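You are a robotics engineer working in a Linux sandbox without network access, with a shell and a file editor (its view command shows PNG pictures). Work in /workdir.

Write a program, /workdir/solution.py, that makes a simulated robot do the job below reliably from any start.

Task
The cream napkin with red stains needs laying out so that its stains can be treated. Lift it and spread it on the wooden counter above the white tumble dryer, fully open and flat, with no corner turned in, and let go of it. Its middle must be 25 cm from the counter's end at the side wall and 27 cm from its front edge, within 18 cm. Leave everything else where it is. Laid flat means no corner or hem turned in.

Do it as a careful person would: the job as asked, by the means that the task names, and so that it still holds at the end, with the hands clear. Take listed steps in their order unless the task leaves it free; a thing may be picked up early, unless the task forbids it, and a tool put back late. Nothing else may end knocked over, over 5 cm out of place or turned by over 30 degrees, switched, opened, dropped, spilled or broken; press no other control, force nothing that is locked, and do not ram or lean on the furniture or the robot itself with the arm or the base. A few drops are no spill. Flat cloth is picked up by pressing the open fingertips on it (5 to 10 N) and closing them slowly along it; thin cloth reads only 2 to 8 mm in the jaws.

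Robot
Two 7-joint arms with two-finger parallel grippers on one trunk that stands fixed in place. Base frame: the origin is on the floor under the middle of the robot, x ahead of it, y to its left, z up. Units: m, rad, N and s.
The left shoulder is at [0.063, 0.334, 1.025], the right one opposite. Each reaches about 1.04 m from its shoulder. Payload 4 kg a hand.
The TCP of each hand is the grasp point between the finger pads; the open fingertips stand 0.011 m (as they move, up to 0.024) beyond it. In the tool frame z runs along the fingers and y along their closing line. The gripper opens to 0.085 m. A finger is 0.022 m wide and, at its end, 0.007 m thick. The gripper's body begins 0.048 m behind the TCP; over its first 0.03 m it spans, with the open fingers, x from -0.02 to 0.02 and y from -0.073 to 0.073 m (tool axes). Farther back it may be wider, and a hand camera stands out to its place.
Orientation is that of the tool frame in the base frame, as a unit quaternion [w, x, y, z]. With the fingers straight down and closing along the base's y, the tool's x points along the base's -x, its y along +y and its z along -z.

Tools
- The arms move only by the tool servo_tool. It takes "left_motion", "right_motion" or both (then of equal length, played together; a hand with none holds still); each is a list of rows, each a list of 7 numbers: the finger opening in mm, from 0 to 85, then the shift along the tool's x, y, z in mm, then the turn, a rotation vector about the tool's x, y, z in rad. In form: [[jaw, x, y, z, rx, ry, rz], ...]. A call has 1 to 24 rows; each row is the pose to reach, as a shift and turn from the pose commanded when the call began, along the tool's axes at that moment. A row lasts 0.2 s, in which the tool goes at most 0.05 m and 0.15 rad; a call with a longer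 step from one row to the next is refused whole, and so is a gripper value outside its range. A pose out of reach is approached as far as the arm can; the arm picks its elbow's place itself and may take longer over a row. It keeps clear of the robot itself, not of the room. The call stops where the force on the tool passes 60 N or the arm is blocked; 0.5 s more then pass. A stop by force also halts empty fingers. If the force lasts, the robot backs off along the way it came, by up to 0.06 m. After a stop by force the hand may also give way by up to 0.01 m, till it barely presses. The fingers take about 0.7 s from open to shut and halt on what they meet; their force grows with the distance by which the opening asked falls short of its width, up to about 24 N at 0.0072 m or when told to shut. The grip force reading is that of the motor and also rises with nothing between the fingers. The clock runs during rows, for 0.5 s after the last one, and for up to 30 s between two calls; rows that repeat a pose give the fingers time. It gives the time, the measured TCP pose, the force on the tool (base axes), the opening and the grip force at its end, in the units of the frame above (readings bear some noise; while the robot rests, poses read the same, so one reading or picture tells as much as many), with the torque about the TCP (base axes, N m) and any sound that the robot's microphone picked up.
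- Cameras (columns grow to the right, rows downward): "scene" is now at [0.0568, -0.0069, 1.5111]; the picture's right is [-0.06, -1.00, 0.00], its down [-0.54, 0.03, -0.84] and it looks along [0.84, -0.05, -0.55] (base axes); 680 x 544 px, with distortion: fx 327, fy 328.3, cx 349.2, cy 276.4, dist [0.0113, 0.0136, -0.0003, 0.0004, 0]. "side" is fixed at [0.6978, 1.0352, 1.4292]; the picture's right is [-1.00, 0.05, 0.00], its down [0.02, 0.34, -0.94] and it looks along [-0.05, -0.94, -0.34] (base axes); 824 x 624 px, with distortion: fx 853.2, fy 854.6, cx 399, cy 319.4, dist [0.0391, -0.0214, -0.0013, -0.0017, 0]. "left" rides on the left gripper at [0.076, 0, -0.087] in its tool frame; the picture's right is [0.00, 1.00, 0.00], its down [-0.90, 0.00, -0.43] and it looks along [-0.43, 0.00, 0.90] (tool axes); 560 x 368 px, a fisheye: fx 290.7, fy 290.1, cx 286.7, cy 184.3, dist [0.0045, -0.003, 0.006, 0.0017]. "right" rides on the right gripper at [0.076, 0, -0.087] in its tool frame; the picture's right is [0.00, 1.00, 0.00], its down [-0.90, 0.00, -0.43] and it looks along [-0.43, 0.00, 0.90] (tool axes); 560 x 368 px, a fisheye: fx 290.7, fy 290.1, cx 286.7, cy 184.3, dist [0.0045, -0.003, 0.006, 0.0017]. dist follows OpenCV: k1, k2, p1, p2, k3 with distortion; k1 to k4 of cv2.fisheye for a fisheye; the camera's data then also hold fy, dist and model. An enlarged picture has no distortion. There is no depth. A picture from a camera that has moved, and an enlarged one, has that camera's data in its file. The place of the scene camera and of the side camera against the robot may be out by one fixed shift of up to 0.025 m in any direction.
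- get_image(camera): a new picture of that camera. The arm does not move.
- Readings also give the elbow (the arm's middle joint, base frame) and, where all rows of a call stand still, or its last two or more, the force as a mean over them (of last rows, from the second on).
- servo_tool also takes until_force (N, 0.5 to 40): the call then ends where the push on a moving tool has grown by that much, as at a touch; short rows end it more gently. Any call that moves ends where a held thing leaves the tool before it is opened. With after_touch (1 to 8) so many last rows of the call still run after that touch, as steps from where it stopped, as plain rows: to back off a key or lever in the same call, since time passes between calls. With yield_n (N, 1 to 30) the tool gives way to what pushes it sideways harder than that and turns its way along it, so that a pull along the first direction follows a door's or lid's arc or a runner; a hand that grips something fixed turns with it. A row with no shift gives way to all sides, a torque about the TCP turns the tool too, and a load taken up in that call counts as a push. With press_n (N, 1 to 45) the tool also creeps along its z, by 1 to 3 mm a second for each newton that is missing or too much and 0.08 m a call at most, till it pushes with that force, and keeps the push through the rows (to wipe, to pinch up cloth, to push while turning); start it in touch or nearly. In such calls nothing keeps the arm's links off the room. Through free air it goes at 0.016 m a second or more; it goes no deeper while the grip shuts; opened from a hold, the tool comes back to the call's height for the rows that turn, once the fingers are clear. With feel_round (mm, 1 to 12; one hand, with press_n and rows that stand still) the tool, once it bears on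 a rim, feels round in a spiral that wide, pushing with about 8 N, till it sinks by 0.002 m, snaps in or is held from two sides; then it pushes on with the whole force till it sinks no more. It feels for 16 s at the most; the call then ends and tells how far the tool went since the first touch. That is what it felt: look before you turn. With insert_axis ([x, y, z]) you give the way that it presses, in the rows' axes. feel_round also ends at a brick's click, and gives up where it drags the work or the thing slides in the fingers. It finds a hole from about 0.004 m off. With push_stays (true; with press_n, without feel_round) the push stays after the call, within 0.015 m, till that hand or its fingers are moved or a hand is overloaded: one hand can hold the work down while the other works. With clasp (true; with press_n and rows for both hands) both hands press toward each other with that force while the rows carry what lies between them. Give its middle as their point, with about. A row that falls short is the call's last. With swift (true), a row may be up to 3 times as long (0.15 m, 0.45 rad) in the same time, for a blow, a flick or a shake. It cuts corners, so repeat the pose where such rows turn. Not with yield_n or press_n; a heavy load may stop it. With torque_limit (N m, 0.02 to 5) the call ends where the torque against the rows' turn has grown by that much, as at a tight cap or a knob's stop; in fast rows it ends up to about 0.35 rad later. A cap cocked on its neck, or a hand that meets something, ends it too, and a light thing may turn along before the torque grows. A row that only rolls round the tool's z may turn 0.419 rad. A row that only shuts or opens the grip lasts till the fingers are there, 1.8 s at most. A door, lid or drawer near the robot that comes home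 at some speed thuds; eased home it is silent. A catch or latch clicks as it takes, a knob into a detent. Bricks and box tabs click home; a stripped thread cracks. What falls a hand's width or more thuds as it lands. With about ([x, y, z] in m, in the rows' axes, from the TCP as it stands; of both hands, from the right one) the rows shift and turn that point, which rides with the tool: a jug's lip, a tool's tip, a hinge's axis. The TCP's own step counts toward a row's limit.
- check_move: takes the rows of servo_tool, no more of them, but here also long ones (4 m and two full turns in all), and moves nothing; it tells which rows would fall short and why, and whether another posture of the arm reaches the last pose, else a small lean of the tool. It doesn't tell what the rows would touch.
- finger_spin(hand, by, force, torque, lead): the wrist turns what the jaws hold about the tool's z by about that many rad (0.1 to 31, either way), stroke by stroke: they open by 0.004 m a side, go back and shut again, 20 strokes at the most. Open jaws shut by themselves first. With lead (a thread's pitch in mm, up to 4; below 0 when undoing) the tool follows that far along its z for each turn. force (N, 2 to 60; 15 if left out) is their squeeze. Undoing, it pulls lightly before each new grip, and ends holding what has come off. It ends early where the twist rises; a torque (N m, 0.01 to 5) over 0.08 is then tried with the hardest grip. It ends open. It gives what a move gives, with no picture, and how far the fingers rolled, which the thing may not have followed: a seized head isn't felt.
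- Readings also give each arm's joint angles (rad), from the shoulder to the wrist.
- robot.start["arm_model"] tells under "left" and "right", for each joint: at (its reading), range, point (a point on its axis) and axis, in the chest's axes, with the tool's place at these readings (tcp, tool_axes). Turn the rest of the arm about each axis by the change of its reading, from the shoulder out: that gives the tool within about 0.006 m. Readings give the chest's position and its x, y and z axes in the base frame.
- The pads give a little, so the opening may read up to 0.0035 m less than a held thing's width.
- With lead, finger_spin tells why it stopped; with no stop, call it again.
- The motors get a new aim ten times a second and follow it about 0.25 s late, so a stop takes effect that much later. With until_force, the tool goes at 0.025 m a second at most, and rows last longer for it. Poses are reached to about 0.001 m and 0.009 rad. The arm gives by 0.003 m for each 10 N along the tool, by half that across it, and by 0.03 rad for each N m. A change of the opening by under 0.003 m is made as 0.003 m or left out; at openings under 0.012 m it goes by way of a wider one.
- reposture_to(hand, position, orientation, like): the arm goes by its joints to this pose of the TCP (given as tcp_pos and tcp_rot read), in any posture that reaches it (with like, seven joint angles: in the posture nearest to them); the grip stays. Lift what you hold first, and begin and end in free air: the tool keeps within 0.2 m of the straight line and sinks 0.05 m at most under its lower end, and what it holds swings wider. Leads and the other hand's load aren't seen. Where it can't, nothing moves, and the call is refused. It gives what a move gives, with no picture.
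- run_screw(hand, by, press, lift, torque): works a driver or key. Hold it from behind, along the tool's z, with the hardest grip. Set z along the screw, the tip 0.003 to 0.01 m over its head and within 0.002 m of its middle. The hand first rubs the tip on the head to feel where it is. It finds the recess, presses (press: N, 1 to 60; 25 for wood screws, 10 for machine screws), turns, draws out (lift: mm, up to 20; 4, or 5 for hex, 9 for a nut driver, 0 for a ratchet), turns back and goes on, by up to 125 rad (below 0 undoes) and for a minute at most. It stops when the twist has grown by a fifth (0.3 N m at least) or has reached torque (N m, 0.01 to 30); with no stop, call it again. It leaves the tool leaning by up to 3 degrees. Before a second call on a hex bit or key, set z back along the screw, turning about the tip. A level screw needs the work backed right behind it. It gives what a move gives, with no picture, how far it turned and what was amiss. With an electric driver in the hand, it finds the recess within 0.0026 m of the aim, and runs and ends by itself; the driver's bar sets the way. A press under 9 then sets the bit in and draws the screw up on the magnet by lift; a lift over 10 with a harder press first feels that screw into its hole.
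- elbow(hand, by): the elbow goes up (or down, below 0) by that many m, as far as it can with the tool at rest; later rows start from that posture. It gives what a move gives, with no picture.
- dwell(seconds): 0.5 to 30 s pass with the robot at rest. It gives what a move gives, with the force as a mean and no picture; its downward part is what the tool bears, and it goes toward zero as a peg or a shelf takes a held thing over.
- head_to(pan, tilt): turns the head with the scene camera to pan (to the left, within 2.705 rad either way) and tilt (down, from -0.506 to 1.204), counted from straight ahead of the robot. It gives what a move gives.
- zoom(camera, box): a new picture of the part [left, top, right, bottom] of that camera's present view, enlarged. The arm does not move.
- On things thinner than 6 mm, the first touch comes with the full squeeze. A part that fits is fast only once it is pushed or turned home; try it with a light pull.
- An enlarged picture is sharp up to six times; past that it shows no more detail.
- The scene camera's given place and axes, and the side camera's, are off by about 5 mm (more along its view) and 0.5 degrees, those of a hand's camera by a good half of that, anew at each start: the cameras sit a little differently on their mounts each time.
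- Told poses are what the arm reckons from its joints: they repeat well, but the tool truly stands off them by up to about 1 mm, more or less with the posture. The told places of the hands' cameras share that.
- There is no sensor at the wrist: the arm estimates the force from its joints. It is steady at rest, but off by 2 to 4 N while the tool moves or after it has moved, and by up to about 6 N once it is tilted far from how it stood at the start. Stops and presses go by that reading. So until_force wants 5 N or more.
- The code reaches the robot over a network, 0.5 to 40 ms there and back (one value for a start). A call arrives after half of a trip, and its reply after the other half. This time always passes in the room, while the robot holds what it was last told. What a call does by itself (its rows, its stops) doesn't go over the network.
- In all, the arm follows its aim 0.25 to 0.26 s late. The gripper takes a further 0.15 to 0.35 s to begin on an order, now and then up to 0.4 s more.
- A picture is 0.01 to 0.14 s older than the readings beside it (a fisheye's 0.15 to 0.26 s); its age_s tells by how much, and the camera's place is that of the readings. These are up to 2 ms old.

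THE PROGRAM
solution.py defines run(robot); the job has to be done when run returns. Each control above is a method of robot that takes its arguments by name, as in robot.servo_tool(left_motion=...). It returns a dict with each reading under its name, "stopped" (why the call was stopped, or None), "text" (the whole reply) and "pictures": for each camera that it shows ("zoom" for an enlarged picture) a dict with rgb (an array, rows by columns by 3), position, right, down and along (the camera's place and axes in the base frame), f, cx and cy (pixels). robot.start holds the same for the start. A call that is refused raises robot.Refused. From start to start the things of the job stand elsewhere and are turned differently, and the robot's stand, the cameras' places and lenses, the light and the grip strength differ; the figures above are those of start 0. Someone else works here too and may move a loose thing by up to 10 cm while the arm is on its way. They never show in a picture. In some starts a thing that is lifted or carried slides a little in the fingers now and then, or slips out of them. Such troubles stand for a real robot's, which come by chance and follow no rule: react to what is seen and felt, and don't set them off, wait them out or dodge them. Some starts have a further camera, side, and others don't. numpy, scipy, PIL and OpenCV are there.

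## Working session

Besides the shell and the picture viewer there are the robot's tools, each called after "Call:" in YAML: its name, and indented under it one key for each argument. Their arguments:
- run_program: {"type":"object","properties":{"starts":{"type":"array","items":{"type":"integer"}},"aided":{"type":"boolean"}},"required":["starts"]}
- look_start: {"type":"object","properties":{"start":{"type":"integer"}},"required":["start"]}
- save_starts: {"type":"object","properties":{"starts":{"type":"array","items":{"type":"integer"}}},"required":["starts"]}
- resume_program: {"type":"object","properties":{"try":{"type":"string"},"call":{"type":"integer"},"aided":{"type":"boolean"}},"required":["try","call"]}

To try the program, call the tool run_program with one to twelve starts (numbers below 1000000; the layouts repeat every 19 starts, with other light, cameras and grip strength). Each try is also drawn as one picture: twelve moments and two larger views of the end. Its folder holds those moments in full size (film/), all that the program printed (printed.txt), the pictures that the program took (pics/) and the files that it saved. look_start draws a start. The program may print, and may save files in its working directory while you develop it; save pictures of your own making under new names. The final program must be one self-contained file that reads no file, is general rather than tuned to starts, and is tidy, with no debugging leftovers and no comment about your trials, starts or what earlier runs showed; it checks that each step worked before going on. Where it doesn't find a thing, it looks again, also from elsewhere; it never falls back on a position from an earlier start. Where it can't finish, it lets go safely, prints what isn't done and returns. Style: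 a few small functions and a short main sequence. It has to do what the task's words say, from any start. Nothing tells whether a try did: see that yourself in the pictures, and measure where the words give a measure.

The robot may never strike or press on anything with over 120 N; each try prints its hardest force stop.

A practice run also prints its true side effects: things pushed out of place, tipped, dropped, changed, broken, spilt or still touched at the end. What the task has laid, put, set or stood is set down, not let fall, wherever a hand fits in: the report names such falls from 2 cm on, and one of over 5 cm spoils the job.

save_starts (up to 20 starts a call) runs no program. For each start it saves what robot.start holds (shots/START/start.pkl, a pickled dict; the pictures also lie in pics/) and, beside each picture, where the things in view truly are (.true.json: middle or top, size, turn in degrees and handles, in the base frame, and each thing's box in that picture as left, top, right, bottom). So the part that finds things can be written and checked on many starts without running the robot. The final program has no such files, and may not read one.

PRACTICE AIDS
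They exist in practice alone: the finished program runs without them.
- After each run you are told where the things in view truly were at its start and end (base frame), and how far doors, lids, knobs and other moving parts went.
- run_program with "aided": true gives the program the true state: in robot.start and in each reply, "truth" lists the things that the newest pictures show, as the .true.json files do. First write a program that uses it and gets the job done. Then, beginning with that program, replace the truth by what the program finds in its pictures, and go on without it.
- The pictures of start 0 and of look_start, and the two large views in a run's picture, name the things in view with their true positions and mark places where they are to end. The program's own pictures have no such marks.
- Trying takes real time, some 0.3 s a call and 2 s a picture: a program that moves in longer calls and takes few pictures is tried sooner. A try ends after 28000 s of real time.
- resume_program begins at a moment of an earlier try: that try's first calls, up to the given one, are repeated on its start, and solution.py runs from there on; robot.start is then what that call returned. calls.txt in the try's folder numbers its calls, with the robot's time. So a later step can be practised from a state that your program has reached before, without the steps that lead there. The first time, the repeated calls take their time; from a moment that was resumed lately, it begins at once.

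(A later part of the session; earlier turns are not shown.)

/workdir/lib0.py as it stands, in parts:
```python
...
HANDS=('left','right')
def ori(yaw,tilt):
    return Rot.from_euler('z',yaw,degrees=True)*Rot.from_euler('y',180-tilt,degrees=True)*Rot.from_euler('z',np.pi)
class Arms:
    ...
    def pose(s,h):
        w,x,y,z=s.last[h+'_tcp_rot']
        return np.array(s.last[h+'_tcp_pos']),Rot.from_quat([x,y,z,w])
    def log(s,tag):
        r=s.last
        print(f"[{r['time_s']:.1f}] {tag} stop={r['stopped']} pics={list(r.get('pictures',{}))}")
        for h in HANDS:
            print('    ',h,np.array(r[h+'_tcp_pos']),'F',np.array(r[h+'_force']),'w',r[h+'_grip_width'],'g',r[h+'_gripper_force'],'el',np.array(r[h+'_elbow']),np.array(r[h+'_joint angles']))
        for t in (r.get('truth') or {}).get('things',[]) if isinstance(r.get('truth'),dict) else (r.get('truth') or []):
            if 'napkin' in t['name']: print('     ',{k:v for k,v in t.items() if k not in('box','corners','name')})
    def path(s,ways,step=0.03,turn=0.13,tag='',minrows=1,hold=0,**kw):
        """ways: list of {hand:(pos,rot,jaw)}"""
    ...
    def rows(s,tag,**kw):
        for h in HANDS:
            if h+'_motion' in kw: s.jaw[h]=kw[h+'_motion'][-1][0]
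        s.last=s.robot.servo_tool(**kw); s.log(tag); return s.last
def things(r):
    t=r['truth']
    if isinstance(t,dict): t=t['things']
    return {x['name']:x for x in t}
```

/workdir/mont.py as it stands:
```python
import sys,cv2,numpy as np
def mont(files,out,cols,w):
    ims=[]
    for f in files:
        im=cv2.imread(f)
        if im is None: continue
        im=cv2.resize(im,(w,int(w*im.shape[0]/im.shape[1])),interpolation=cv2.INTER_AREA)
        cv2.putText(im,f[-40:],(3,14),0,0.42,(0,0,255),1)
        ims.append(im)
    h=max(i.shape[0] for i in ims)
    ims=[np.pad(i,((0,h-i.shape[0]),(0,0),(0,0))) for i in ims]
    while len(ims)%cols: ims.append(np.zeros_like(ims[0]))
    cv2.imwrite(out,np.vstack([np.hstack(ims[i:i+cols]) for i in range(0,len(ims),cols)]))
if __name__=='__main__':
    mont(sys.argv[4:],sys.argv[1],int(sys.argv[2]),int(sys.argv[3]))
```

```bash
cd /workdir; ls runs/002_start0 runs/002_start0/pics | tr '\n' ' '; head -c 9000 runs/002_start0/printed.txt
```

```text
runs/002_start0: calls.txt film film.png pics printed.txt solution.py  runs/002_start0/pics: 000_left.json 000_left.png 000_right.json 000_right.png 000_scene.json 000_scene.png 000_side.json 000_side.png 004_left.json 004_left.png 005_right.json 005_right.png 006_scene.json 006_scene.png 013_left.json 013_left.png 014_side.json 014_side.png 017_right.json 017_right.png 018_side.json 018_side.png 020_left.json 020_left.png 021_right.json 021_right.png 022_scene.json 022_scene.png 023_side.json 023_side.png 025_left.json 025_left.png 026_right.json 026_right.png 027_scene.json 027_scene.png 028_side.json 028_side.png 031_left.json 031_left.png 032_right.json 032_right.png 033_scene.json 033_scene.png 034_side.json 034_side.png 038_left.json 038_left.png 039_right.json 039_right.png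 040_scene.json 040_scene.png 041_side.json 041_side.png 043_left.json 043_left.png 044_right.json 044_right.png 045_scene.json 045_scene.png 046_side.json 046_side.png 048_left.json 048_left.png 049_right.json 049_right.png 050_scene.json 050_scene.png 051_side.json 051_side.png [4.5] flip stop=None pics=[]
     left [0.42 0.38 1.15] F [-1.8 -0.9 -0.9] w 0.0852 g 0.0 el [0.079 0.335 1.445] [ 0.063  0.038  0.358  1.506 -0.171  1.517  1.08 ]
     right [ 0.42 -0.15  1.15] F [-0.4 -0.2 -1.1] w 0.0852 g 0.0 el [ 0.096 -0.318  1.444] [ 0.457  0.089  0.051  1.447 -0.068  1.443  0.38 ]
      {'centre': [0.722, 0.229, 0.91], 'top_z': 0.912, 'own_corners': [[0.858, 0.404, 0.911], [0.558, 0.365, 0.911], [0.59, 0.063, 0.911], [0.891, 0.102, 0.911]], 'lies_open': 1.0}
time_s: 4.5
left_tcp_pos: [0.4201, 0.3802, 1.1497]
left_tcp_rot: [0.035, 0.921, -0.38, 0.082]
left_force: [-1.8, -0.9, -0.9]
left_torque: [0.07, -0.57, -0.01]
left_grip_width: 0.0852
left_gripper_force: 0.0
left_joint angles: [0.063, 0.038, 0.358, 1.506, -0.171, 1.517, 1.08]
left_elbow: [0.079, 0.335, 1.445]
right_tcp_pos: [0.4202, -0.1499, 1.1501]
right_tcp_rot: [-0.032, 0.921, 0.381, 0.08]
right_force: [-0.4, -0.2, -1.1]
right_torque: [-0.11, 0.04, 0.11]
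right_grip_width: 0.0852
right_gripper_force: 0.0
right_joint angles: [0.457, 0.089, 0.051, 1.447, -0.068, 1.443, 0.38]
right_elbow: [0.0959, -0.318, 1.444]
left joints allow a turn about the tool's z of: [1.92, -4.014]
right joints allow a turn about the tool's z of: [3.491, -2.618]
chest position: [0.0, -0.0, 1.0248]
chest axes: [[1.0, 0.0, 0.0], [0.0, 1.0, 0.0], [0.0, 0.0, 1.0]]
head pan, tilt: [-0.061, 0.576] 8.913646697998047
[6.6] above stop=None pics=[]
     left [0.593 0.337 1.11 ] F [-0.8  0.8  0.6] w 0.0852 g 0.0 el [0.207 0.323 1.419] [ 0.084  0.353  0.37   1.293 -0.41   1.321  0.988]
     right [0.618 0.1   1.112] F [-0.2 -0.2 -0.2] w 0.0852 g 0.0 el [ 0.296 -0.171  1.335] [ 0.609  0.744  0.021  0.623 -0.133  1.41   0.305]
      {'centre': [0.722, 0.229, 0.91], 'top_z': 0.912, 'own_corners': [[0.858, 0.404, 0.911], [0.558, 0.365, 0.911], [0.59, 0.063, 0.911], [0.891, 0.102, 0.911]], 'lies_open': 1.0}
[8.2] near stop=None pics=[]
     left [0.594 0.338 0.952] F [ 0.1 -0.1 -0.6] w 0.0396 g 0.1 el [0.249 0.329 1.401] [ 0.035  0.463  0.288  1.653 -0.515  0.88   1.18 ]
     right [0.618 0.097 0.951] F [ 0.2 -1.1 -0.5] w 0.04 g 0.0 el [ 0.302 -0.17   1.33 ] [ 0.602  0.761 -0.007  1.108 -0.129  0.908  0.36 ]
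      {'centre': [0.722, 0.229, 0.91], 'top_z': 0.912, 'own_corners': [[0.858, 0.404, 0.911], [0.558, 0.365, 0.911], [0.59, 0.063, 0.911], [0.891, 0.102, 0.911]], 'lies_open': 1.0}
[10.0] touch left stop=stopped in row 6 (left hand): the force on the tool changed by as much as was asked; the commanded pose now lies on the row's line, as far along as the tool got pics=[]
     left [0.594 0.337 0.936] F [-0.7  0.5  1.1] w 0.0396 g 0.2 el [0.257 0.327 1.397] [ 0.044  0.483  0.298  1.679 -0.546  0.843  1.213]
     right [0.618 0.097 0.951] F [ 0.1 -0.6  0.4] w 0.04 g 0.0 el [ 0.302 -0.17   1.33 ] [ 0.602  0.761 -0.007  1.108 -0.129  0.908  0.36 ]
      {'centre': [0.722, 0.229, 0.91], 'top_z': 0.912, 'own_corners': [[0.858, 0.404, 0.911], [0.558, 0.365, 0.911], [0.59, 0.063, 0.911], [0.891, 0.102, 0.911]], 'lies_open': 1.0}
time_s: 10.0
left_tcp_pos: [0.5936, 0.3372, 0.9357]
left_tcp_rot: [0.055, 0.931, -0.324, 0.162]
left_force: [-0.7, 0.5, 1.1]
left_torque: [0.08, -0.17, -0.09]
left_grip_width: 0.0396
left_gripper_force: 0.2
left_joint angles: [0.044, 0.483, 0.298, 1.679, -0.546, 0.843, 1.213]
left_elbow: [0.2569, 0.3272, 1.3967]
right_tcp_pos: [0.6177, 0.0973, 0.9508]
right_tcp_rot: [-0.081, 0.883, 0.429, 0.173]
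right_force: [0.1, -0.6, 0.4]
right_torque: [0.12, 0.19, 0.13]
right_grip_width: 0.04
right_gripper_force: 0.0
right_joint angles: [0.602, 0.761, -0.007, 1.108, -0.129, 0.908, 0.36]
right_elbow: [0.3019, -0.17, 1.3298]
left joints allow a turn about the tool's z of: [3.142, -4.712]
chest position: [0.0, -0.0, 1.0248]
chest axes: [[1.0, 0.0, 0.0], [0.0, 1.0, 0.0], [0.0, 0.0, 1.0]]
head pan, tilt: [-0.061, 0.576]
stopped in row 6 (left hand): the force on the tool changed by as much as was asked; the commanded pose now lies on the row's line, as far along as the tool got
[11.7] touch right stop=stopped in row 6 (right hand): the force on the tool changed by as much as was asked; the commanded pose now lies on the row's line, as far along as the tool got pics=[]
     left [0.593 0.337 0.936] F [-0.6  0.4  0.5] w 0.0396 g 0.1 el [0.257 0.327 1.397] [ 0.044  0.483  0.298  1.679 -0.546  0.843  1.215]
     right [0.618 0.098 0.937] F [ 1.4 -0.6  2.9] w 0.04 g 0.6 el [ 0.306 -0.168  1.325] [ 0.6    0.775 -0.01   1.124 -0.129  0.876  0.363]
      {'centre': [0.722, 0.229, 0.91], 'top_z': 0.912, 'own_corners': [[0.858, 0.404, 0.911], [0.558, 0.365, 0.911], [0.591, 0.064, 0.911], [0.891, 0.102, 0.911]], 'lies_open': 1.0}
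time_s: 11.7
left_tcp_pos: [0.5934, 0.3371, 0.9357]
left_tcp_rot: [0.056, 0.93, -0.324, 0.163]
left_force: [-0.6, 0.4, 0.5]
left_torque: [0.04, -0.17, -0.09]
left_grip_width: 0.0396
left_gripper_force: 0.1
left_joint angles: [0.044, 0.483, 0.298, 1.679, -0.546, 0.843, 1.215]
left_elbow: [0.2569, 0.3272, 1.3967]
right_tcp_pos: [0.6182, 0.0984, 0.9372]
right_tcp_rot: [-0.082, 0.883, 0.429, 0.172]
right_force: [1.4, -0.6, 2.9]
right_torque: [0.07, 0.38, 0.16]
right_grip_width: 0.04
right_gripper_force: 0.6
right_joint angles: [0.6, 0.775, -0.01, 1.124, -0.129, 0.876, 0.363]
right_elbow: [0.306, -0.1679, 1.325]
right joints allow a turn about the tool's z of: [3.84, -3.316]
chest position: [0.0, -0.0, 1.0248]
chest axes: [[1.0, 0.0, 0.0], [0.0, 1.0, 0.0], [0.0, 0.0, 1.0]]
head pan, tilt: [-0.061, 0.576]
stopped in row 6 (right hand): the force on the tool changed by as much as was asked; the commanded pose now lies on the row's line, as far along as the tool got
[20.7] press left stop=None pics=[]
     left [0.596 0.337 0.937] F [0.9 1.2 6.5] w 0.002 g 10.3 el [0.257 0.328 1.397] [ 0.04   0.483  0.293  1.677 -0.55   0.836  1.211]
     right [0.618 0.098 0.937] F [ 1.5 -0.9  1.2] w 0.04 g 0.0 el [ 0.305 -0.169  1.326] [ 0.6    0.773 -0.01   1.129 -0.129  0.874  0.363]
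      {'centre': [0.719, 0.233, 0.912], 'top_z': 0.933, 'own_corners': [[0.845, 0.409, 0.911], [0.568, 0.357, 0.933], [0.586, 0.077, 0.911], [0.887, 0.107, 0.911]], 'lies_open': 0.95}
time_s: 20.7
left_tcp_pos: [0.5962, 0.3368, 0.9369]
left_tcp_rot: [0.055, 0.931, -0.322, 0.166]
left_force: [0.9, 1.2, 6.5]
left_mean force: [-0.04, 1.29, 6.98]
left_torque: [0.07, -0.05, -0.24]
left_grip_width: 0.002
left_gripper_force: 10.3
left_joint angles: [0.04, 0.483, 0.293, 1.677, -0.55, 0.836, 1.211]
left_elbow: [0.2569, 0.3281, 1.3971]
right_tcp_pos: [0.6182, 0.0975, 0.9371]
right_tcp_rot: [-0.081, 0.883, 0.429, 0.173]
right_force: [1.5, -0.9, 1.2]
right_mean force: [1.58, -0.73, 1.26]
right_torque: [0.13, 0.25, 0.18]
right_grip_width: 0.04
right_gripper_force: 0.0
right_joint angles: [0.6, 0.773, -0.01, 1.129, -0.129, 0.874, 0.363]
right_elbow: [0.3047, -0.1689, 1.326]
left joints allow a turn about the tool's z of: [3.142, -4.712]
chest position: [-0.0001, -0.0001, 1.0248]
chest axes: [[1.0, 0.0, 0.0001], [0.0, 1.0, 0.0001], [-0.0001, -0.0001, 1.0]]
head pan, tilt: [-0.061, 0.576]
[26.1] press right stop=None pics=[]
     left [0.595 0.336 0.937] F [0.7 0.1 6.8] w 0.002 g 10.3 el [0.257 0.328 1.397] [ 0.04   0.483  0.291  1.677 -0.552  0.838  1.211]
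     right [0.62  0.102 0.938] F [ 0.1 -0.3  8. ] w 0.002 g 23.7 el [ 0.307 -0.168  1.325] [ 0.599  0.777 -0.016  1.124 -0.131  0.864  0.367]
      {'centre': [0.717, 0.233, 0.914], 'top_z': 0.934, 'own_corners': [[0.844, 0.406, 0.911], [0.567, 0.355, 0.934], [0.6, 0.076, 0.915], [0.875, 0.103, 0.911]], 'lies_open': 0.88}
time_s: 26.1
left_tcp_pos: [0.5954, 0.3355, 0.9368]
left_tcp_rot: [0.057, 0.93, -0.322, 0.166]
left_force: [0.7, 0.1, 6.8]
left_mean force: [0.82, 0.74, 6.53]
left_torque: [0.02, 0.04, -0.17]
left_grip_width: 0.002
left_gripper_force: 10.3
left_joint angles: [0.04, 0.483, 0.291, 1.677, -0.552, 0.838, 1.211]
left_elbow: [0.2569, 0.3281, 1.3971]
right_tcp_pos: [0.6202, 0.102, 0.9384]
right_tcp_rot: [-0.084, 0.881, 0.43, 0.179]
right_force: [0.1, -0.3, 8.0]
right_mean force: [-0.2, 0.1, 6.77]
right_torque: [0.24, 0.04, 0.19]
right_grip_width: 0.002
right_gripper_force: 23.7
right_joint angles: [0.599, 0.777, -0.016, 1.124, -0.131, 0.864, 0.367]
right_elbow: [0.3069, -0.1679, 1.3252]
right joints allow a turn about the tool's z of: [3.84, -3.316]
chest position: [-0.0003, -0.0001, 1.0248]
chest axes: [[1.0, 0.0, 0.0003], [0.0, 1.0, 0.0001], [-0.0003, -0.0001, 1.0]]
head pan, tilt: [-0.061, 0.576]
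[27.8] lift1 stop=None pics=[]
     left [0.595 0.335 0.982] F [-0.8 -1.3 -1.4] w 0.002 g 10.4 el [0.238 0.326 1.406] [ 0.056  0.431  0.314  1.597 -0.49   0.962  1.131]
     right [0.62  0.101 0.979] F [ 0.   1.6 -1.2] w 0.002 g 24.0 el [ 0.3   -0.172  1.333] [ 0.6    0.75  -0.01   1.035 -0.122  0.988  0.347]
      {'centre': [0.709, 0.232, 0.927], 'top_z': 0.974, 'own_corners': [[0.834, 0.406, 0.911], [0.567, 0.358, 0.974], [0.596, 0.078, 0.955], [0.868, 0.104, 0.911]], 'lies_open': 0.85}
[31.6] lift2 stop=None pics=[]
     left [0.675 0.334 1.246] F [-0.3  0.2 -1. ] w 0.002
```

View /workdir/runs/002_start0/film.png

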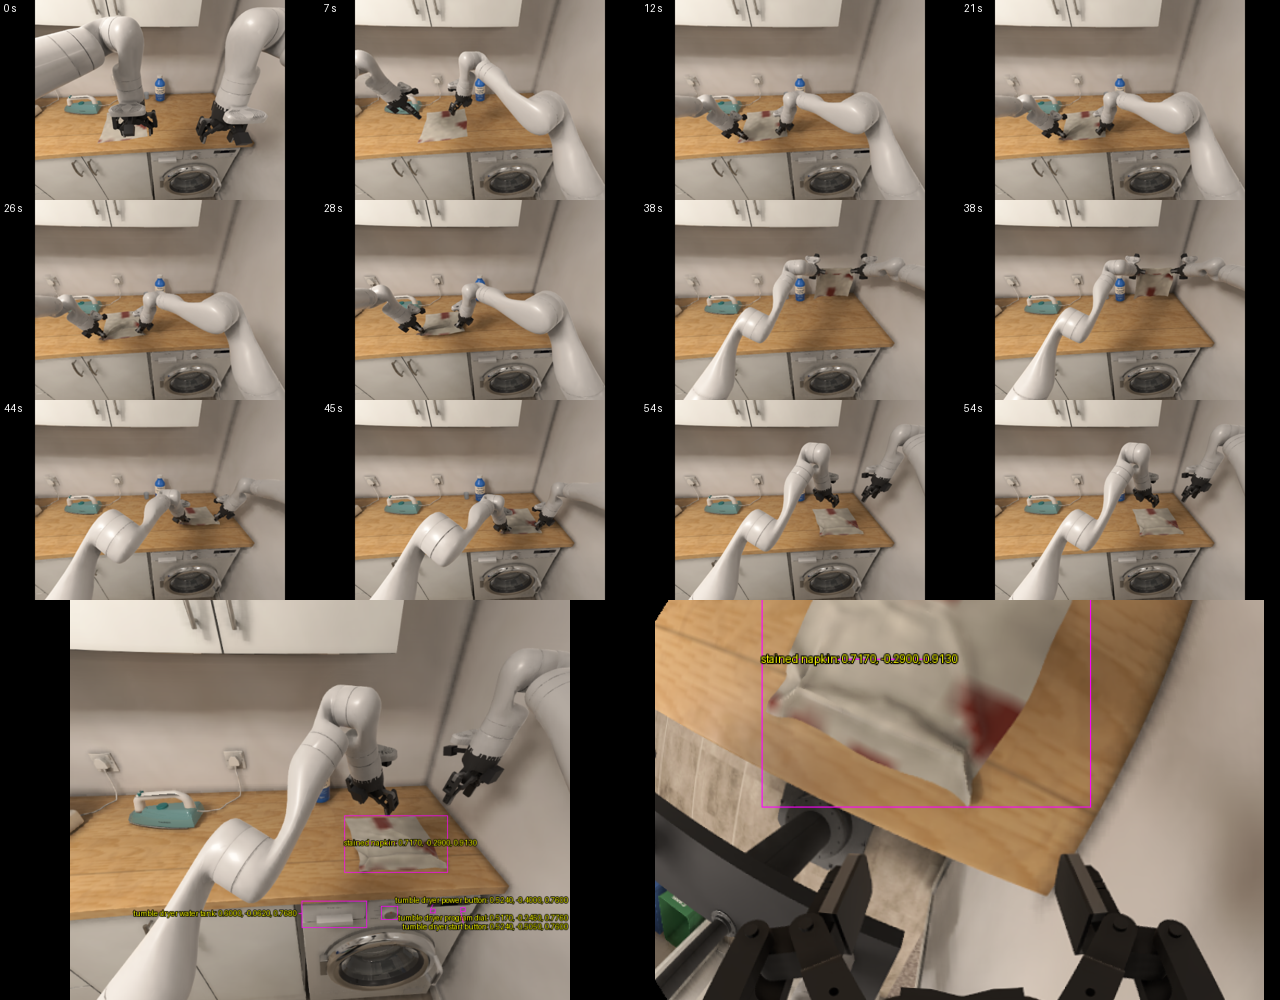

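```bash
cd /workdir/runs/002_start0/pics; python3 /workdir/mont.py /workdir/view/a.png 3 600 004_left.png 005_right.png 013_left.png 017_right.png 020_left.png 021_right.png 025_left.png 026_right.png 038_left.png 039_right.png 043_left.png 044_right.png; python3 /workdir/mont.py /workdir/view/b.png 3 640 018_side.png 023_side.png 028_side.png 034_side.png 041_side.png 051_side.png; cat ../calls.txt | cut -c1-150
```

```text
1 4.5 s servo_tool
2 6.6 s servo_tool
3 6.7 s get_image
4 6.7 s get_image
5 6.7 s get_image
6 8.2 s servo_tool
7 10.0 s servo_tool
8 11.7 s servo_tool
9 20.7 s servo_tool
10 20.7 s get_image
11 20.7 s get_image
12 26.1 s servo_tool
13 26.1 s get_image
14 26.1 s get_image
15 27.8 s servo_tool
16 27.9 s get_image
17 27.9 s get_image
18 27.9 s get_image
19 27.9 s get_image
20 31.6 s servo_tool
21 31.7 s get_image
22 31.7 s get_image
23 31.7 s get_image
24 31.7 s get_image
25 37.6 s servo_tool
26 37.7 s get_image
27 37.7 s get_image
28 37.7 s get_image
29 37.8 s get_image
30 43.9 s servo_tool
31 45.2 s servo_tool
32 45.2 s get_image
33 45.2 s get_image
34 45.2 s get_image
35 45.3 s get_image
36 49.4 s servo_tool
37 49.4 s get_image
38 49.5 s get_image
39 49.5 s get_image
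40 49.5 s get_image
41 53.5 s servo_tool
42 53.5 s get_image
43 53.5 s get_image
44 53.6 s get_image
45 53.6 s get_image
```

View /workdir/view/a.png

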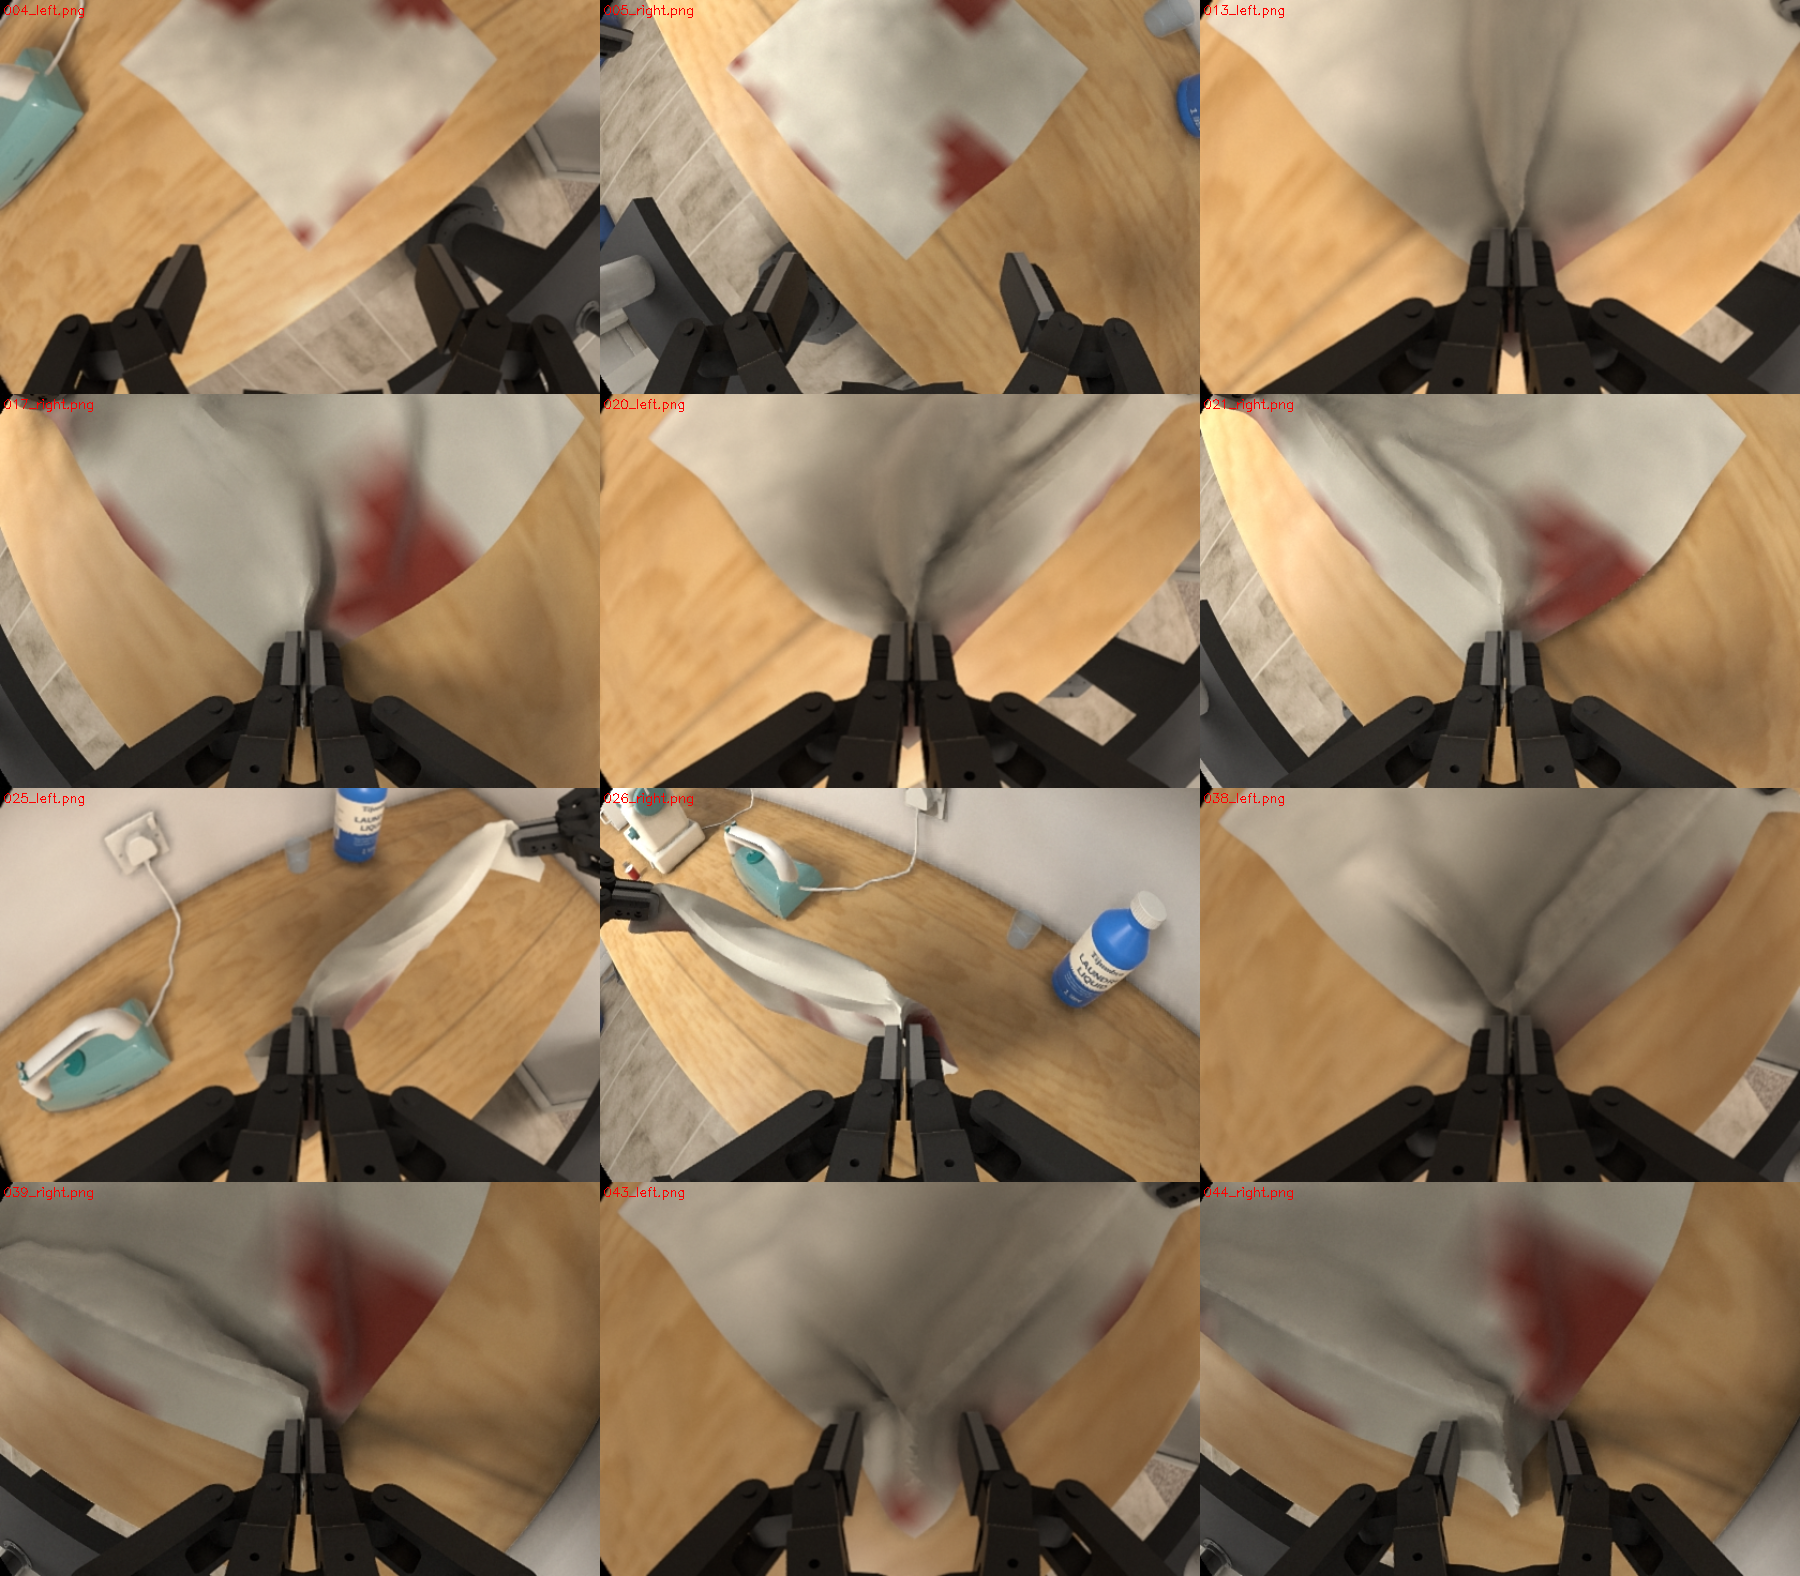

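View /workdir/view/b.png

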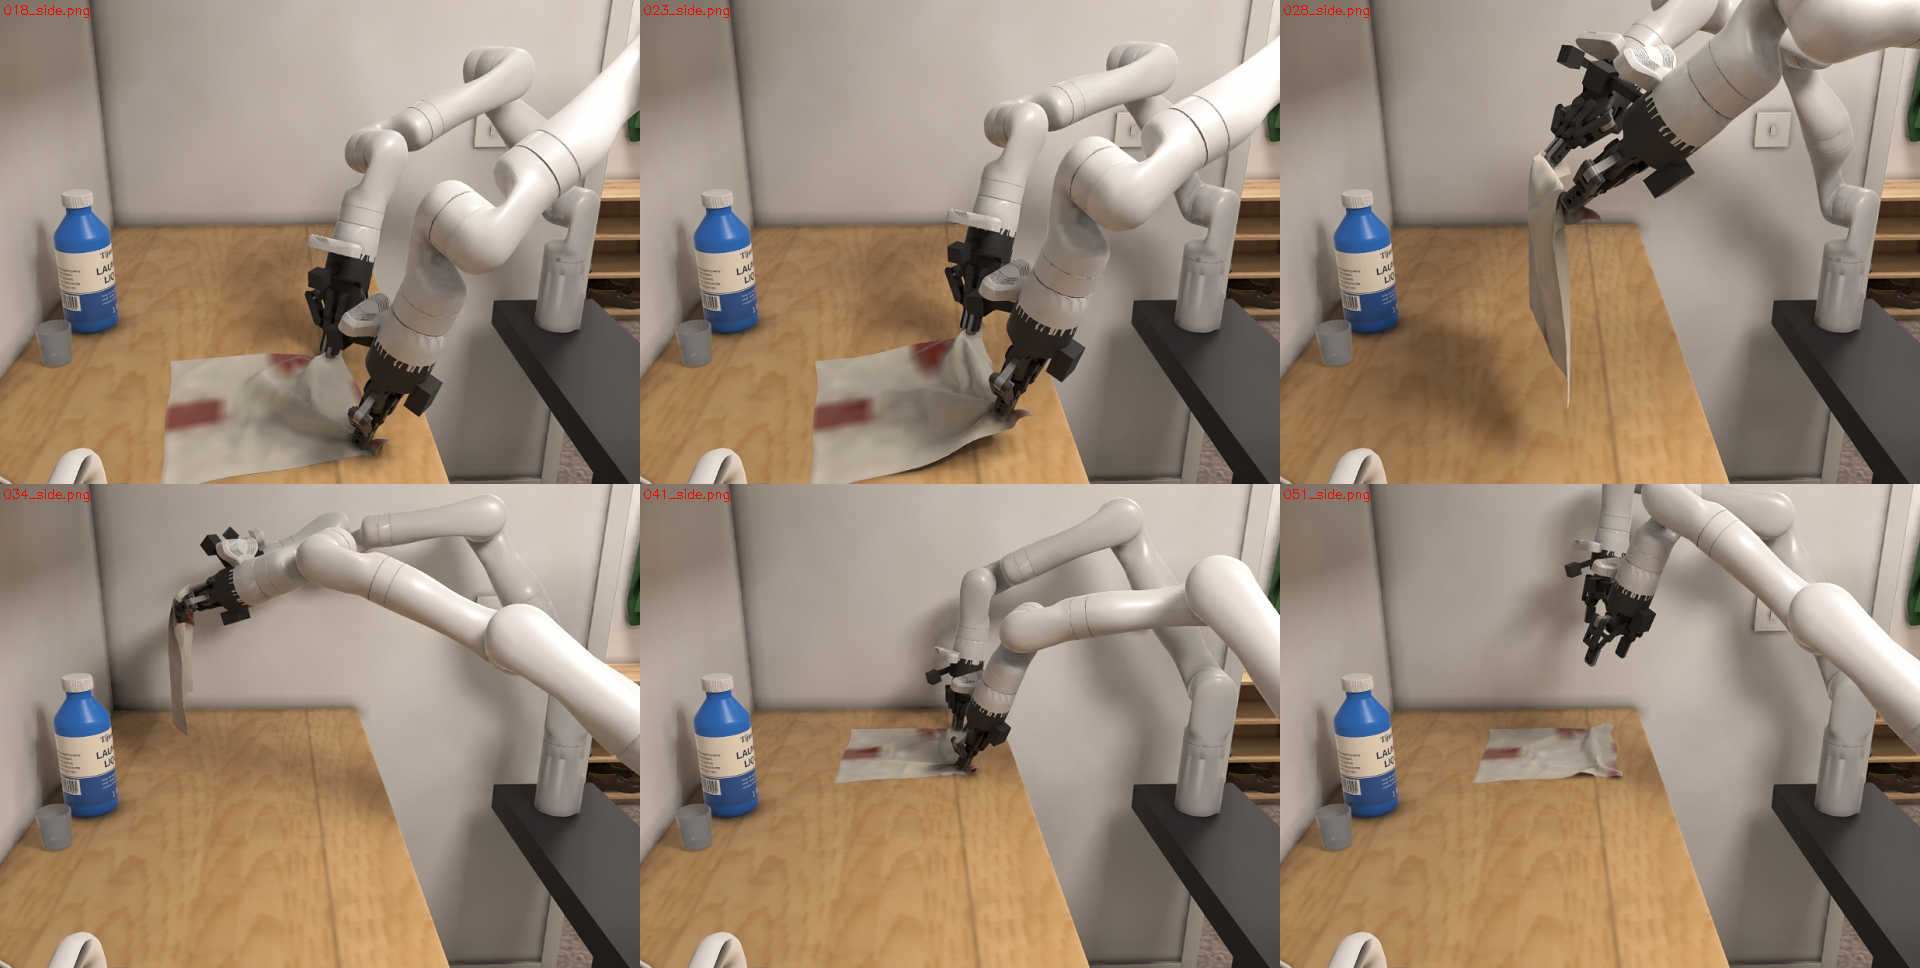

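```bash
cd /workdir; cat > exp2.py <<'E'
def run(robot):
    A=Arms(robot); up=np.array([0,0,1.]); ex=np.array([1.,0,0]); ey=np.array([0,1.,0]); sg=dict(left=1,right=-1)
    A.log('start')
    def look():
        for cam in ('left','right'): r=robot.get_image(camera=cam)
    A.path([{h:(A.pose(h)[0]-0.003*up,) for h in HANDS}],tag='down')
    A.path([{h:(None,None,0) for h in HANDS},{h:(None,None,0) for h in HANDS},{h:(None,None,36) for h in HANDS}],minrows=4,hold=2,tag='open',press_n=4)
    look()
    p={h:A.pose(h)[0] for h in HANDS}
    A.path([{h:(p[h]-0.025*ex+0.012*sg[h]*ey,) for h in HANDS}],step=0.003,tag='draw',press_n=4)
    look()
    p={h:A.pose(h)[0] for h in HANDS}
    A.path([{h:(p[h]+0.04*up,) for h in HANDS},dict(left=(np.array([0.62,-0.1,1.15]),ori(-45,35),85),right=(np.array([0.62,-0.38,1.15]),ori(20,20),85))],step=0.02,tag='up')
    look()
    robot.get_image(camera='side')
E
cat lib0.py exp2.py > solution.py
```

```text
(no output)
```

Call:
resume_program:
  try: "002_start0"
  call: 31
  aided: true

```text
start 0: the program ran to its end; ended at 57 s after 11 calls; force stops 0; side effects: none; picture: runs/003_start0/film.png
truly, at the start (base frame, m): stained napkin middle [0.722, 0.229, 0.91], its own corners [[0.858, 0.404, 0.911], [0.558, 0.365, 0.911], [0.59, 0.063, 0.911], [0.891, 0.102, 0.911]], 100% lying open; folding space top [0.771, -0.341, 0.91], turned -90.0 degrees
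truly, at the end (base frame, m): stained napkin middle [0.698, -0.295, 0.911], its own corners [[0.862, -0.145, 0.911], [0.561, -0.135, 0.911], [0.541, -0.428, 0.912], [0.842, -0.448, 0.911]], 100% lying open; folding space top [0.771, -0.341, 0.91], turned -90.0 degrees; tumble dryer water tank middle [0.6, -0.062, 0.768], slid to 0.0 (shut 0.0, open 0.2); tumble dryer power button middle [0.524, -0.4, 0.76], slid to -0.0 (shut 0.0, open 0.002); tumble dryer program dial middle [0.517, -0.245, 0.776], turned to -0.0 degrees (shut 0.0, open 315.0); tumble dryer start button middle [0.524, -0.505, 0.76], slid to -0.0 (shut 0.0, open 0.002); laundry liquid cap middle [1.032, -0.037, 1.139], turned -90.0 degrees; laundry liquid bottle middle [1.032, -0.037, 1.028], turned -90.0 degrees
truly, parts that move: tumble dryer program dial turns from 0 (shut) to 315 (open) degrees: -0 at the start, -0 to -0 on the way, -0 at the end; tumble dryer water tank slides from 0 (shut) to 200 (open) mm: 0 at the start, 0 to 0 on the way, 0 at the end; iron heat dial turns from 0 (shut) to 270 (open) degrees: 0 at the start, 0 to 0 on the way, 0 at the end; laundry cupboard right door turns from 0 (shut) to 100 (open) degrees: 0 at the start, 0 to 0 on the way, 0 at the end; tumble dryer power button slides from 0 (shut) to 2 (open) mm: -0 at the start, -0 to -0 on the way, -0 at the end; tumble dryer start button slides from 0 (shut) to 2 (open) mm: -0 at the start, -0 to -0 on the way, -0 at the end
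] start stop=None pics=[]
     left [ 0.611 -0.173  0.939] F [-0.1 -2.6  0.8] w 0.002 g 10.1 el [0.259 0.08  1.299] [ 0.916  0.855  0.44   1.028 -0.48   0.901  0.323]
     right [ 0.612 -0.408  0.94 ] F [1.3 1.9 1.8] w 0.002 g 23.9 el [ 0.284 -0.376  1.378] [-0.178  0.574  0.035  1.433 -0.143  1.002  0.717]
      {'centre': [0.718, -0.289, 0.914], 'top_z': 0.933, 'own_corners': [[0.867, -0.132, 0.911], [0.585, -0.149, 0.93], [0.576, -0.419, 0.923], [0.859, -0.436, 0.911]], 'lies_open': 0.88}
[45.9] down stop=None pics=[]
     left [ 0.611 -0.174  0.937] F [-0.4 -2.1  1.6] w 0.002 g 10.2 el [0.26  0.08  1.298] [ 0.916  0.857  0.438  1.031 -0.48   0.895  0.323]
     right [ 0.611 -0.408  0.938] F [0.9 0.8 0.9] w 0.002 g 23.9 el [ 0.285 -0.376  1.377] [-0.178  0.576  0.035  1.436 -0.145  0.995  0.717]
      {'centre': [0.718, -0.289, 0.913], 'top_z': 0.931, 'own_corners': [[0.867, -0.132, 0.911], [0.585, -0.15, 0.929], [0.576, -0.421, 0.921], [0.859, -0.436, 0.911]], 'lies_open': 0.88}
[50.8] open stop=None pics=[]
     left [ 0.613 -0.174  0.936] F [-1.4  1.   2.8] w 0.036 g 0.1 el [0.262 0.078 1.295] [ 0.915  0.867  0.44   1.014 -0.476  0.908  0.312]
     right [ 0.612 -0.41   0.936] F [ 0.5 -0.5  3.3] w 0.0364 g 0.1 el [ 0.284 -0.377  1.378] [-0.183  0.576  0.033  1.447 -0.148  0.981  0.721]
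      {'centre': [0.72, -0.29, 0.913], 'top_z': 0.934, 'own_corners': [[0.871, -0.132, 0.911], [0.583, -0.146, 0.911], [0.57, -0.414, 0.911], [0.867, -0.436, 0.911]], 'lies_open': 0.93}
[53.4] draw stop=None pics=[]
     left [ 0.59  -0.165  0.936] F [ 1.  -2.3  6.4] w 0.036 g 0.2 el [0.243 0.088 1.316] [ 0.944  0.799  0.426  1.157 -0.475  0.817  0.34 ]
     right [ 0.588 -0.42   0.936] F [2.6 3.7 4.2] w 0.0364 g 0.1 el [ 0.267 -0.381  1.387] [-0.218  0.532  0.028  1.524 -0.154  0.953  0.759]
      {'centre': [0.7, -0.298, 0.911], 'top_z': 0.918, 'own_corners': [[0.863, -0.148, 0.911], [0.562, -0.138, 0.913], [0.547, -0.424, 0.911], [0.844, -0.451, 0.911]], 'lies_open': 0.99}
[56.6] up stop=None pics=[]
     left [ 0.619 -0.1    1.145] F [-0.9  0.2  0.4] w 0.0852 g 0.0 el [0.216 0.167 1.38 ] [ 0.833  0.559  0.454  0.988 -0.443  1.073  0.377]
     right [ 0.62  -0.381  1.146] F [ 0.2 -0.4 -1.7] w 0.0852 g 0.0 el [ 0.213 -0.362  1.415] [-0.169  0.38   0.026  1.119 -0.185  1.347  0.562]
      {'centre': [0.698, -0.295, 0.911], 'top_z': 0.917, 'own_corners': [[0.862, -0.145, 0.911], [0.561, -0.135, 0.911], [0.541, -0.428, 0.912], [0.842, -0.448, 0.911]], 'lies_open': 1.0}
```

```bash
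cd /workdir/runs/003_start0/pics; ls *.png; python3 /workdir/mont.py /workdir/view/a.png 3 600 $(ls *.png | grep -v ^000)
```

```text
043_left.png
044_right.png
046_left.png
047_right.png
050_left.png
051_right.png
052_side.png
```

View /workdir/view/a.png

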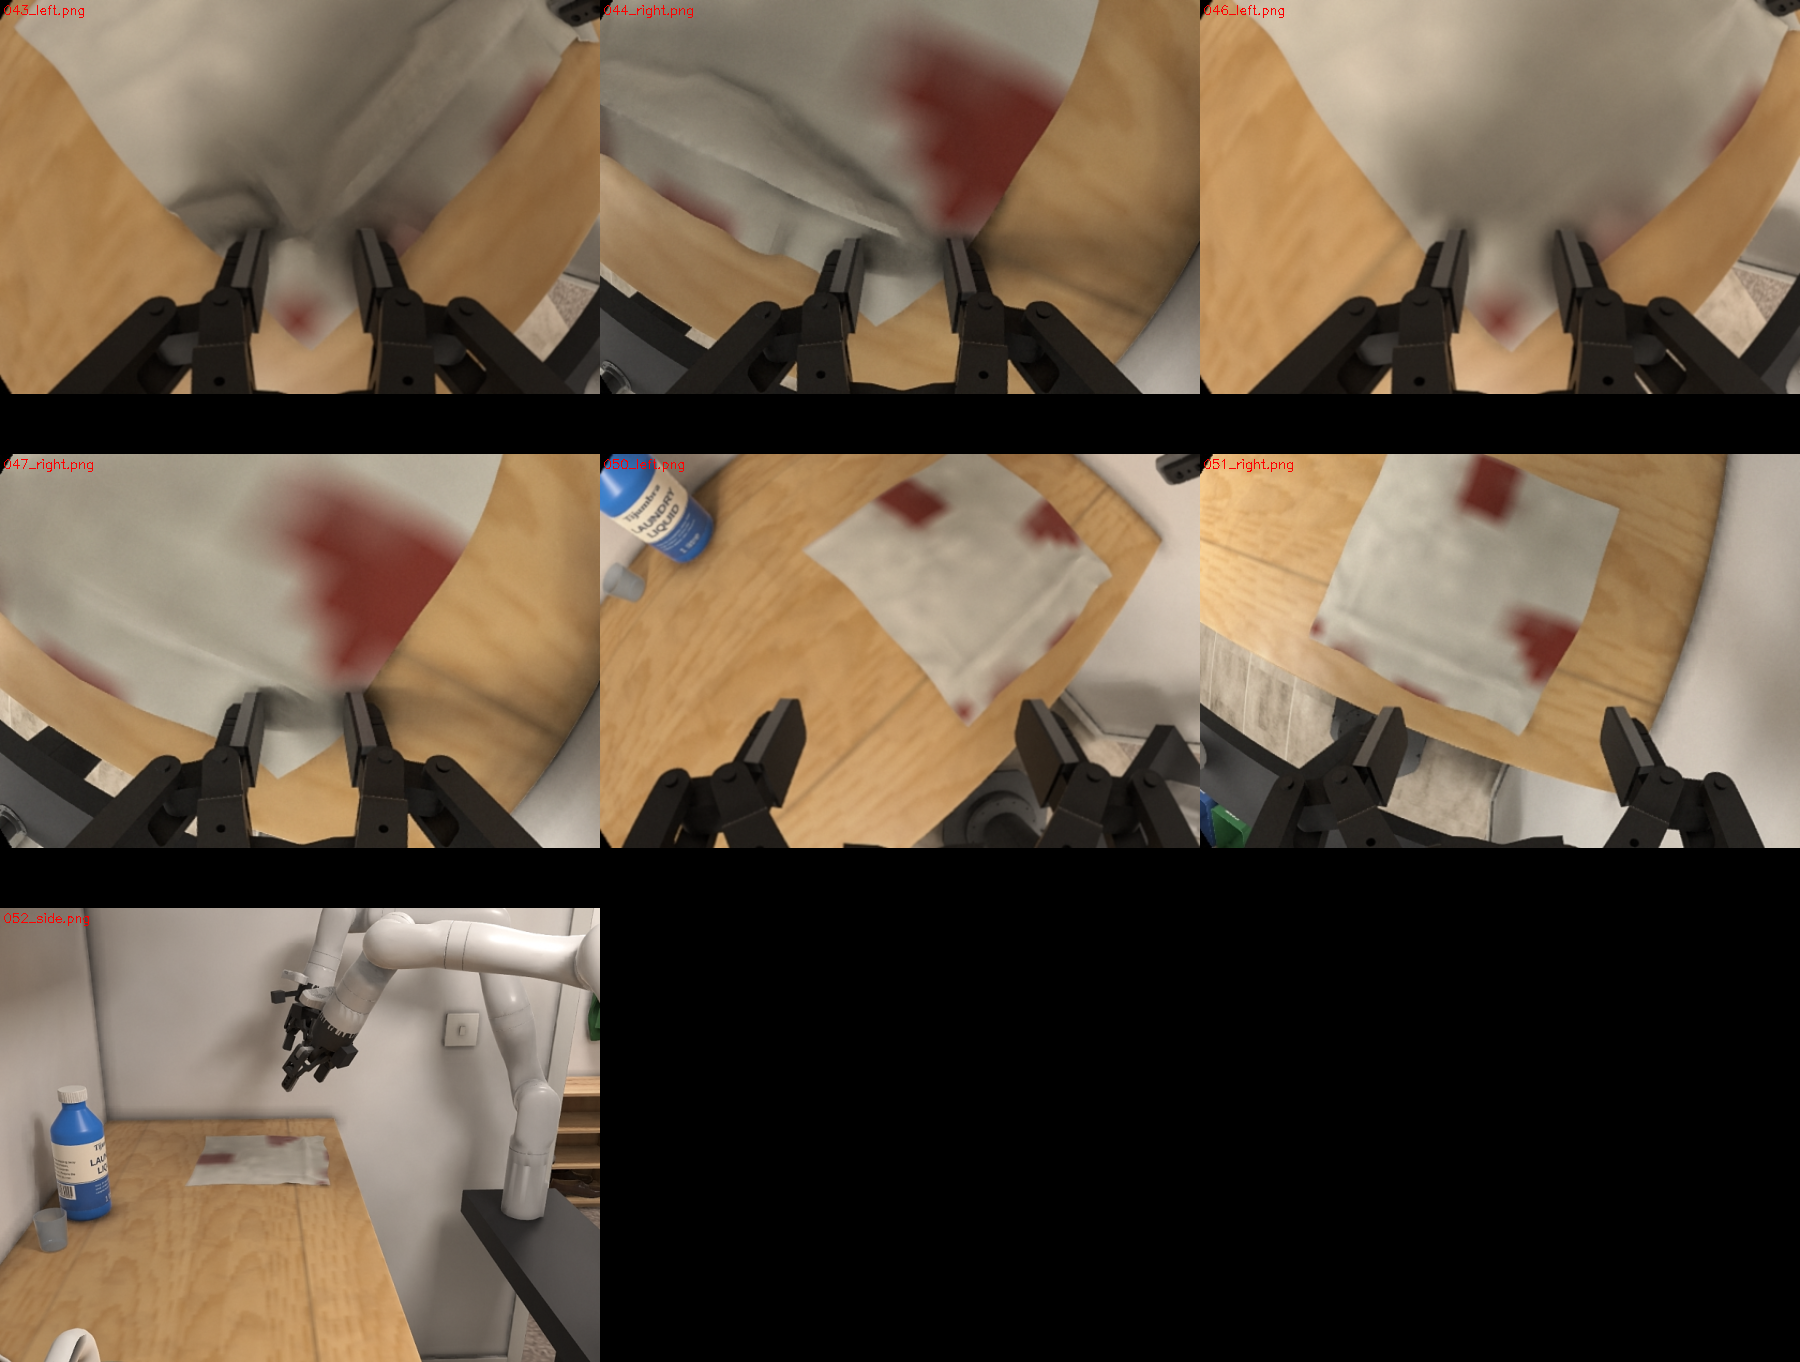

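```bash
cd /workdir; cat > exp3.py <<'E'
import json
def run(robot):
    A=Arms(robot); T=things(robot.start); up=np.array([0,0,1.]); sg=dict(left=1,right=-1)
    c=np.array(T['stained napkin']['corners']); mid=c.mean(0)
    def look():
        for cam in HANDS: robot.get_image(camera=cam)
    for h in HANDS:
        x,y,z,w=ori(0,40).as_quat()
        A.last=robot.reposture_to(hand=h,position=[0.45,sg[h]*0.2,1.22],orientation=[w,x,y,z],like=[0.3,-0.1,0,1.6,0,0.9,0.3])
        A.log('repost')
    look()
    corner=dict(right=c[0],left=c[3]); 
    g={h:corner[h]+0.045*(mid-corner[h])/np.linalg.norm(mid-corner[h]) for h in HANDS}
    yaw={h:np.degrees(np.arctan2(*(mid-corner[h])[1::-1])) for h in HANDS}
    R=dict(left=ori(yaw['left'],20),right=ori(yaw['right'],25))
    A.path([{h:(g[h]+0.07*up,R[h],85) for h in HANDS}],step=0.045,tag='above')
    look()
    A.rows('shut',left_motion=[[0,0,0,0,0,0,0]]*2,right_motion=[[0,0,0,0,0,0,0]]*2)
E
cat lib0.py exp3.py > solution.py
```

```text
(no output)
```

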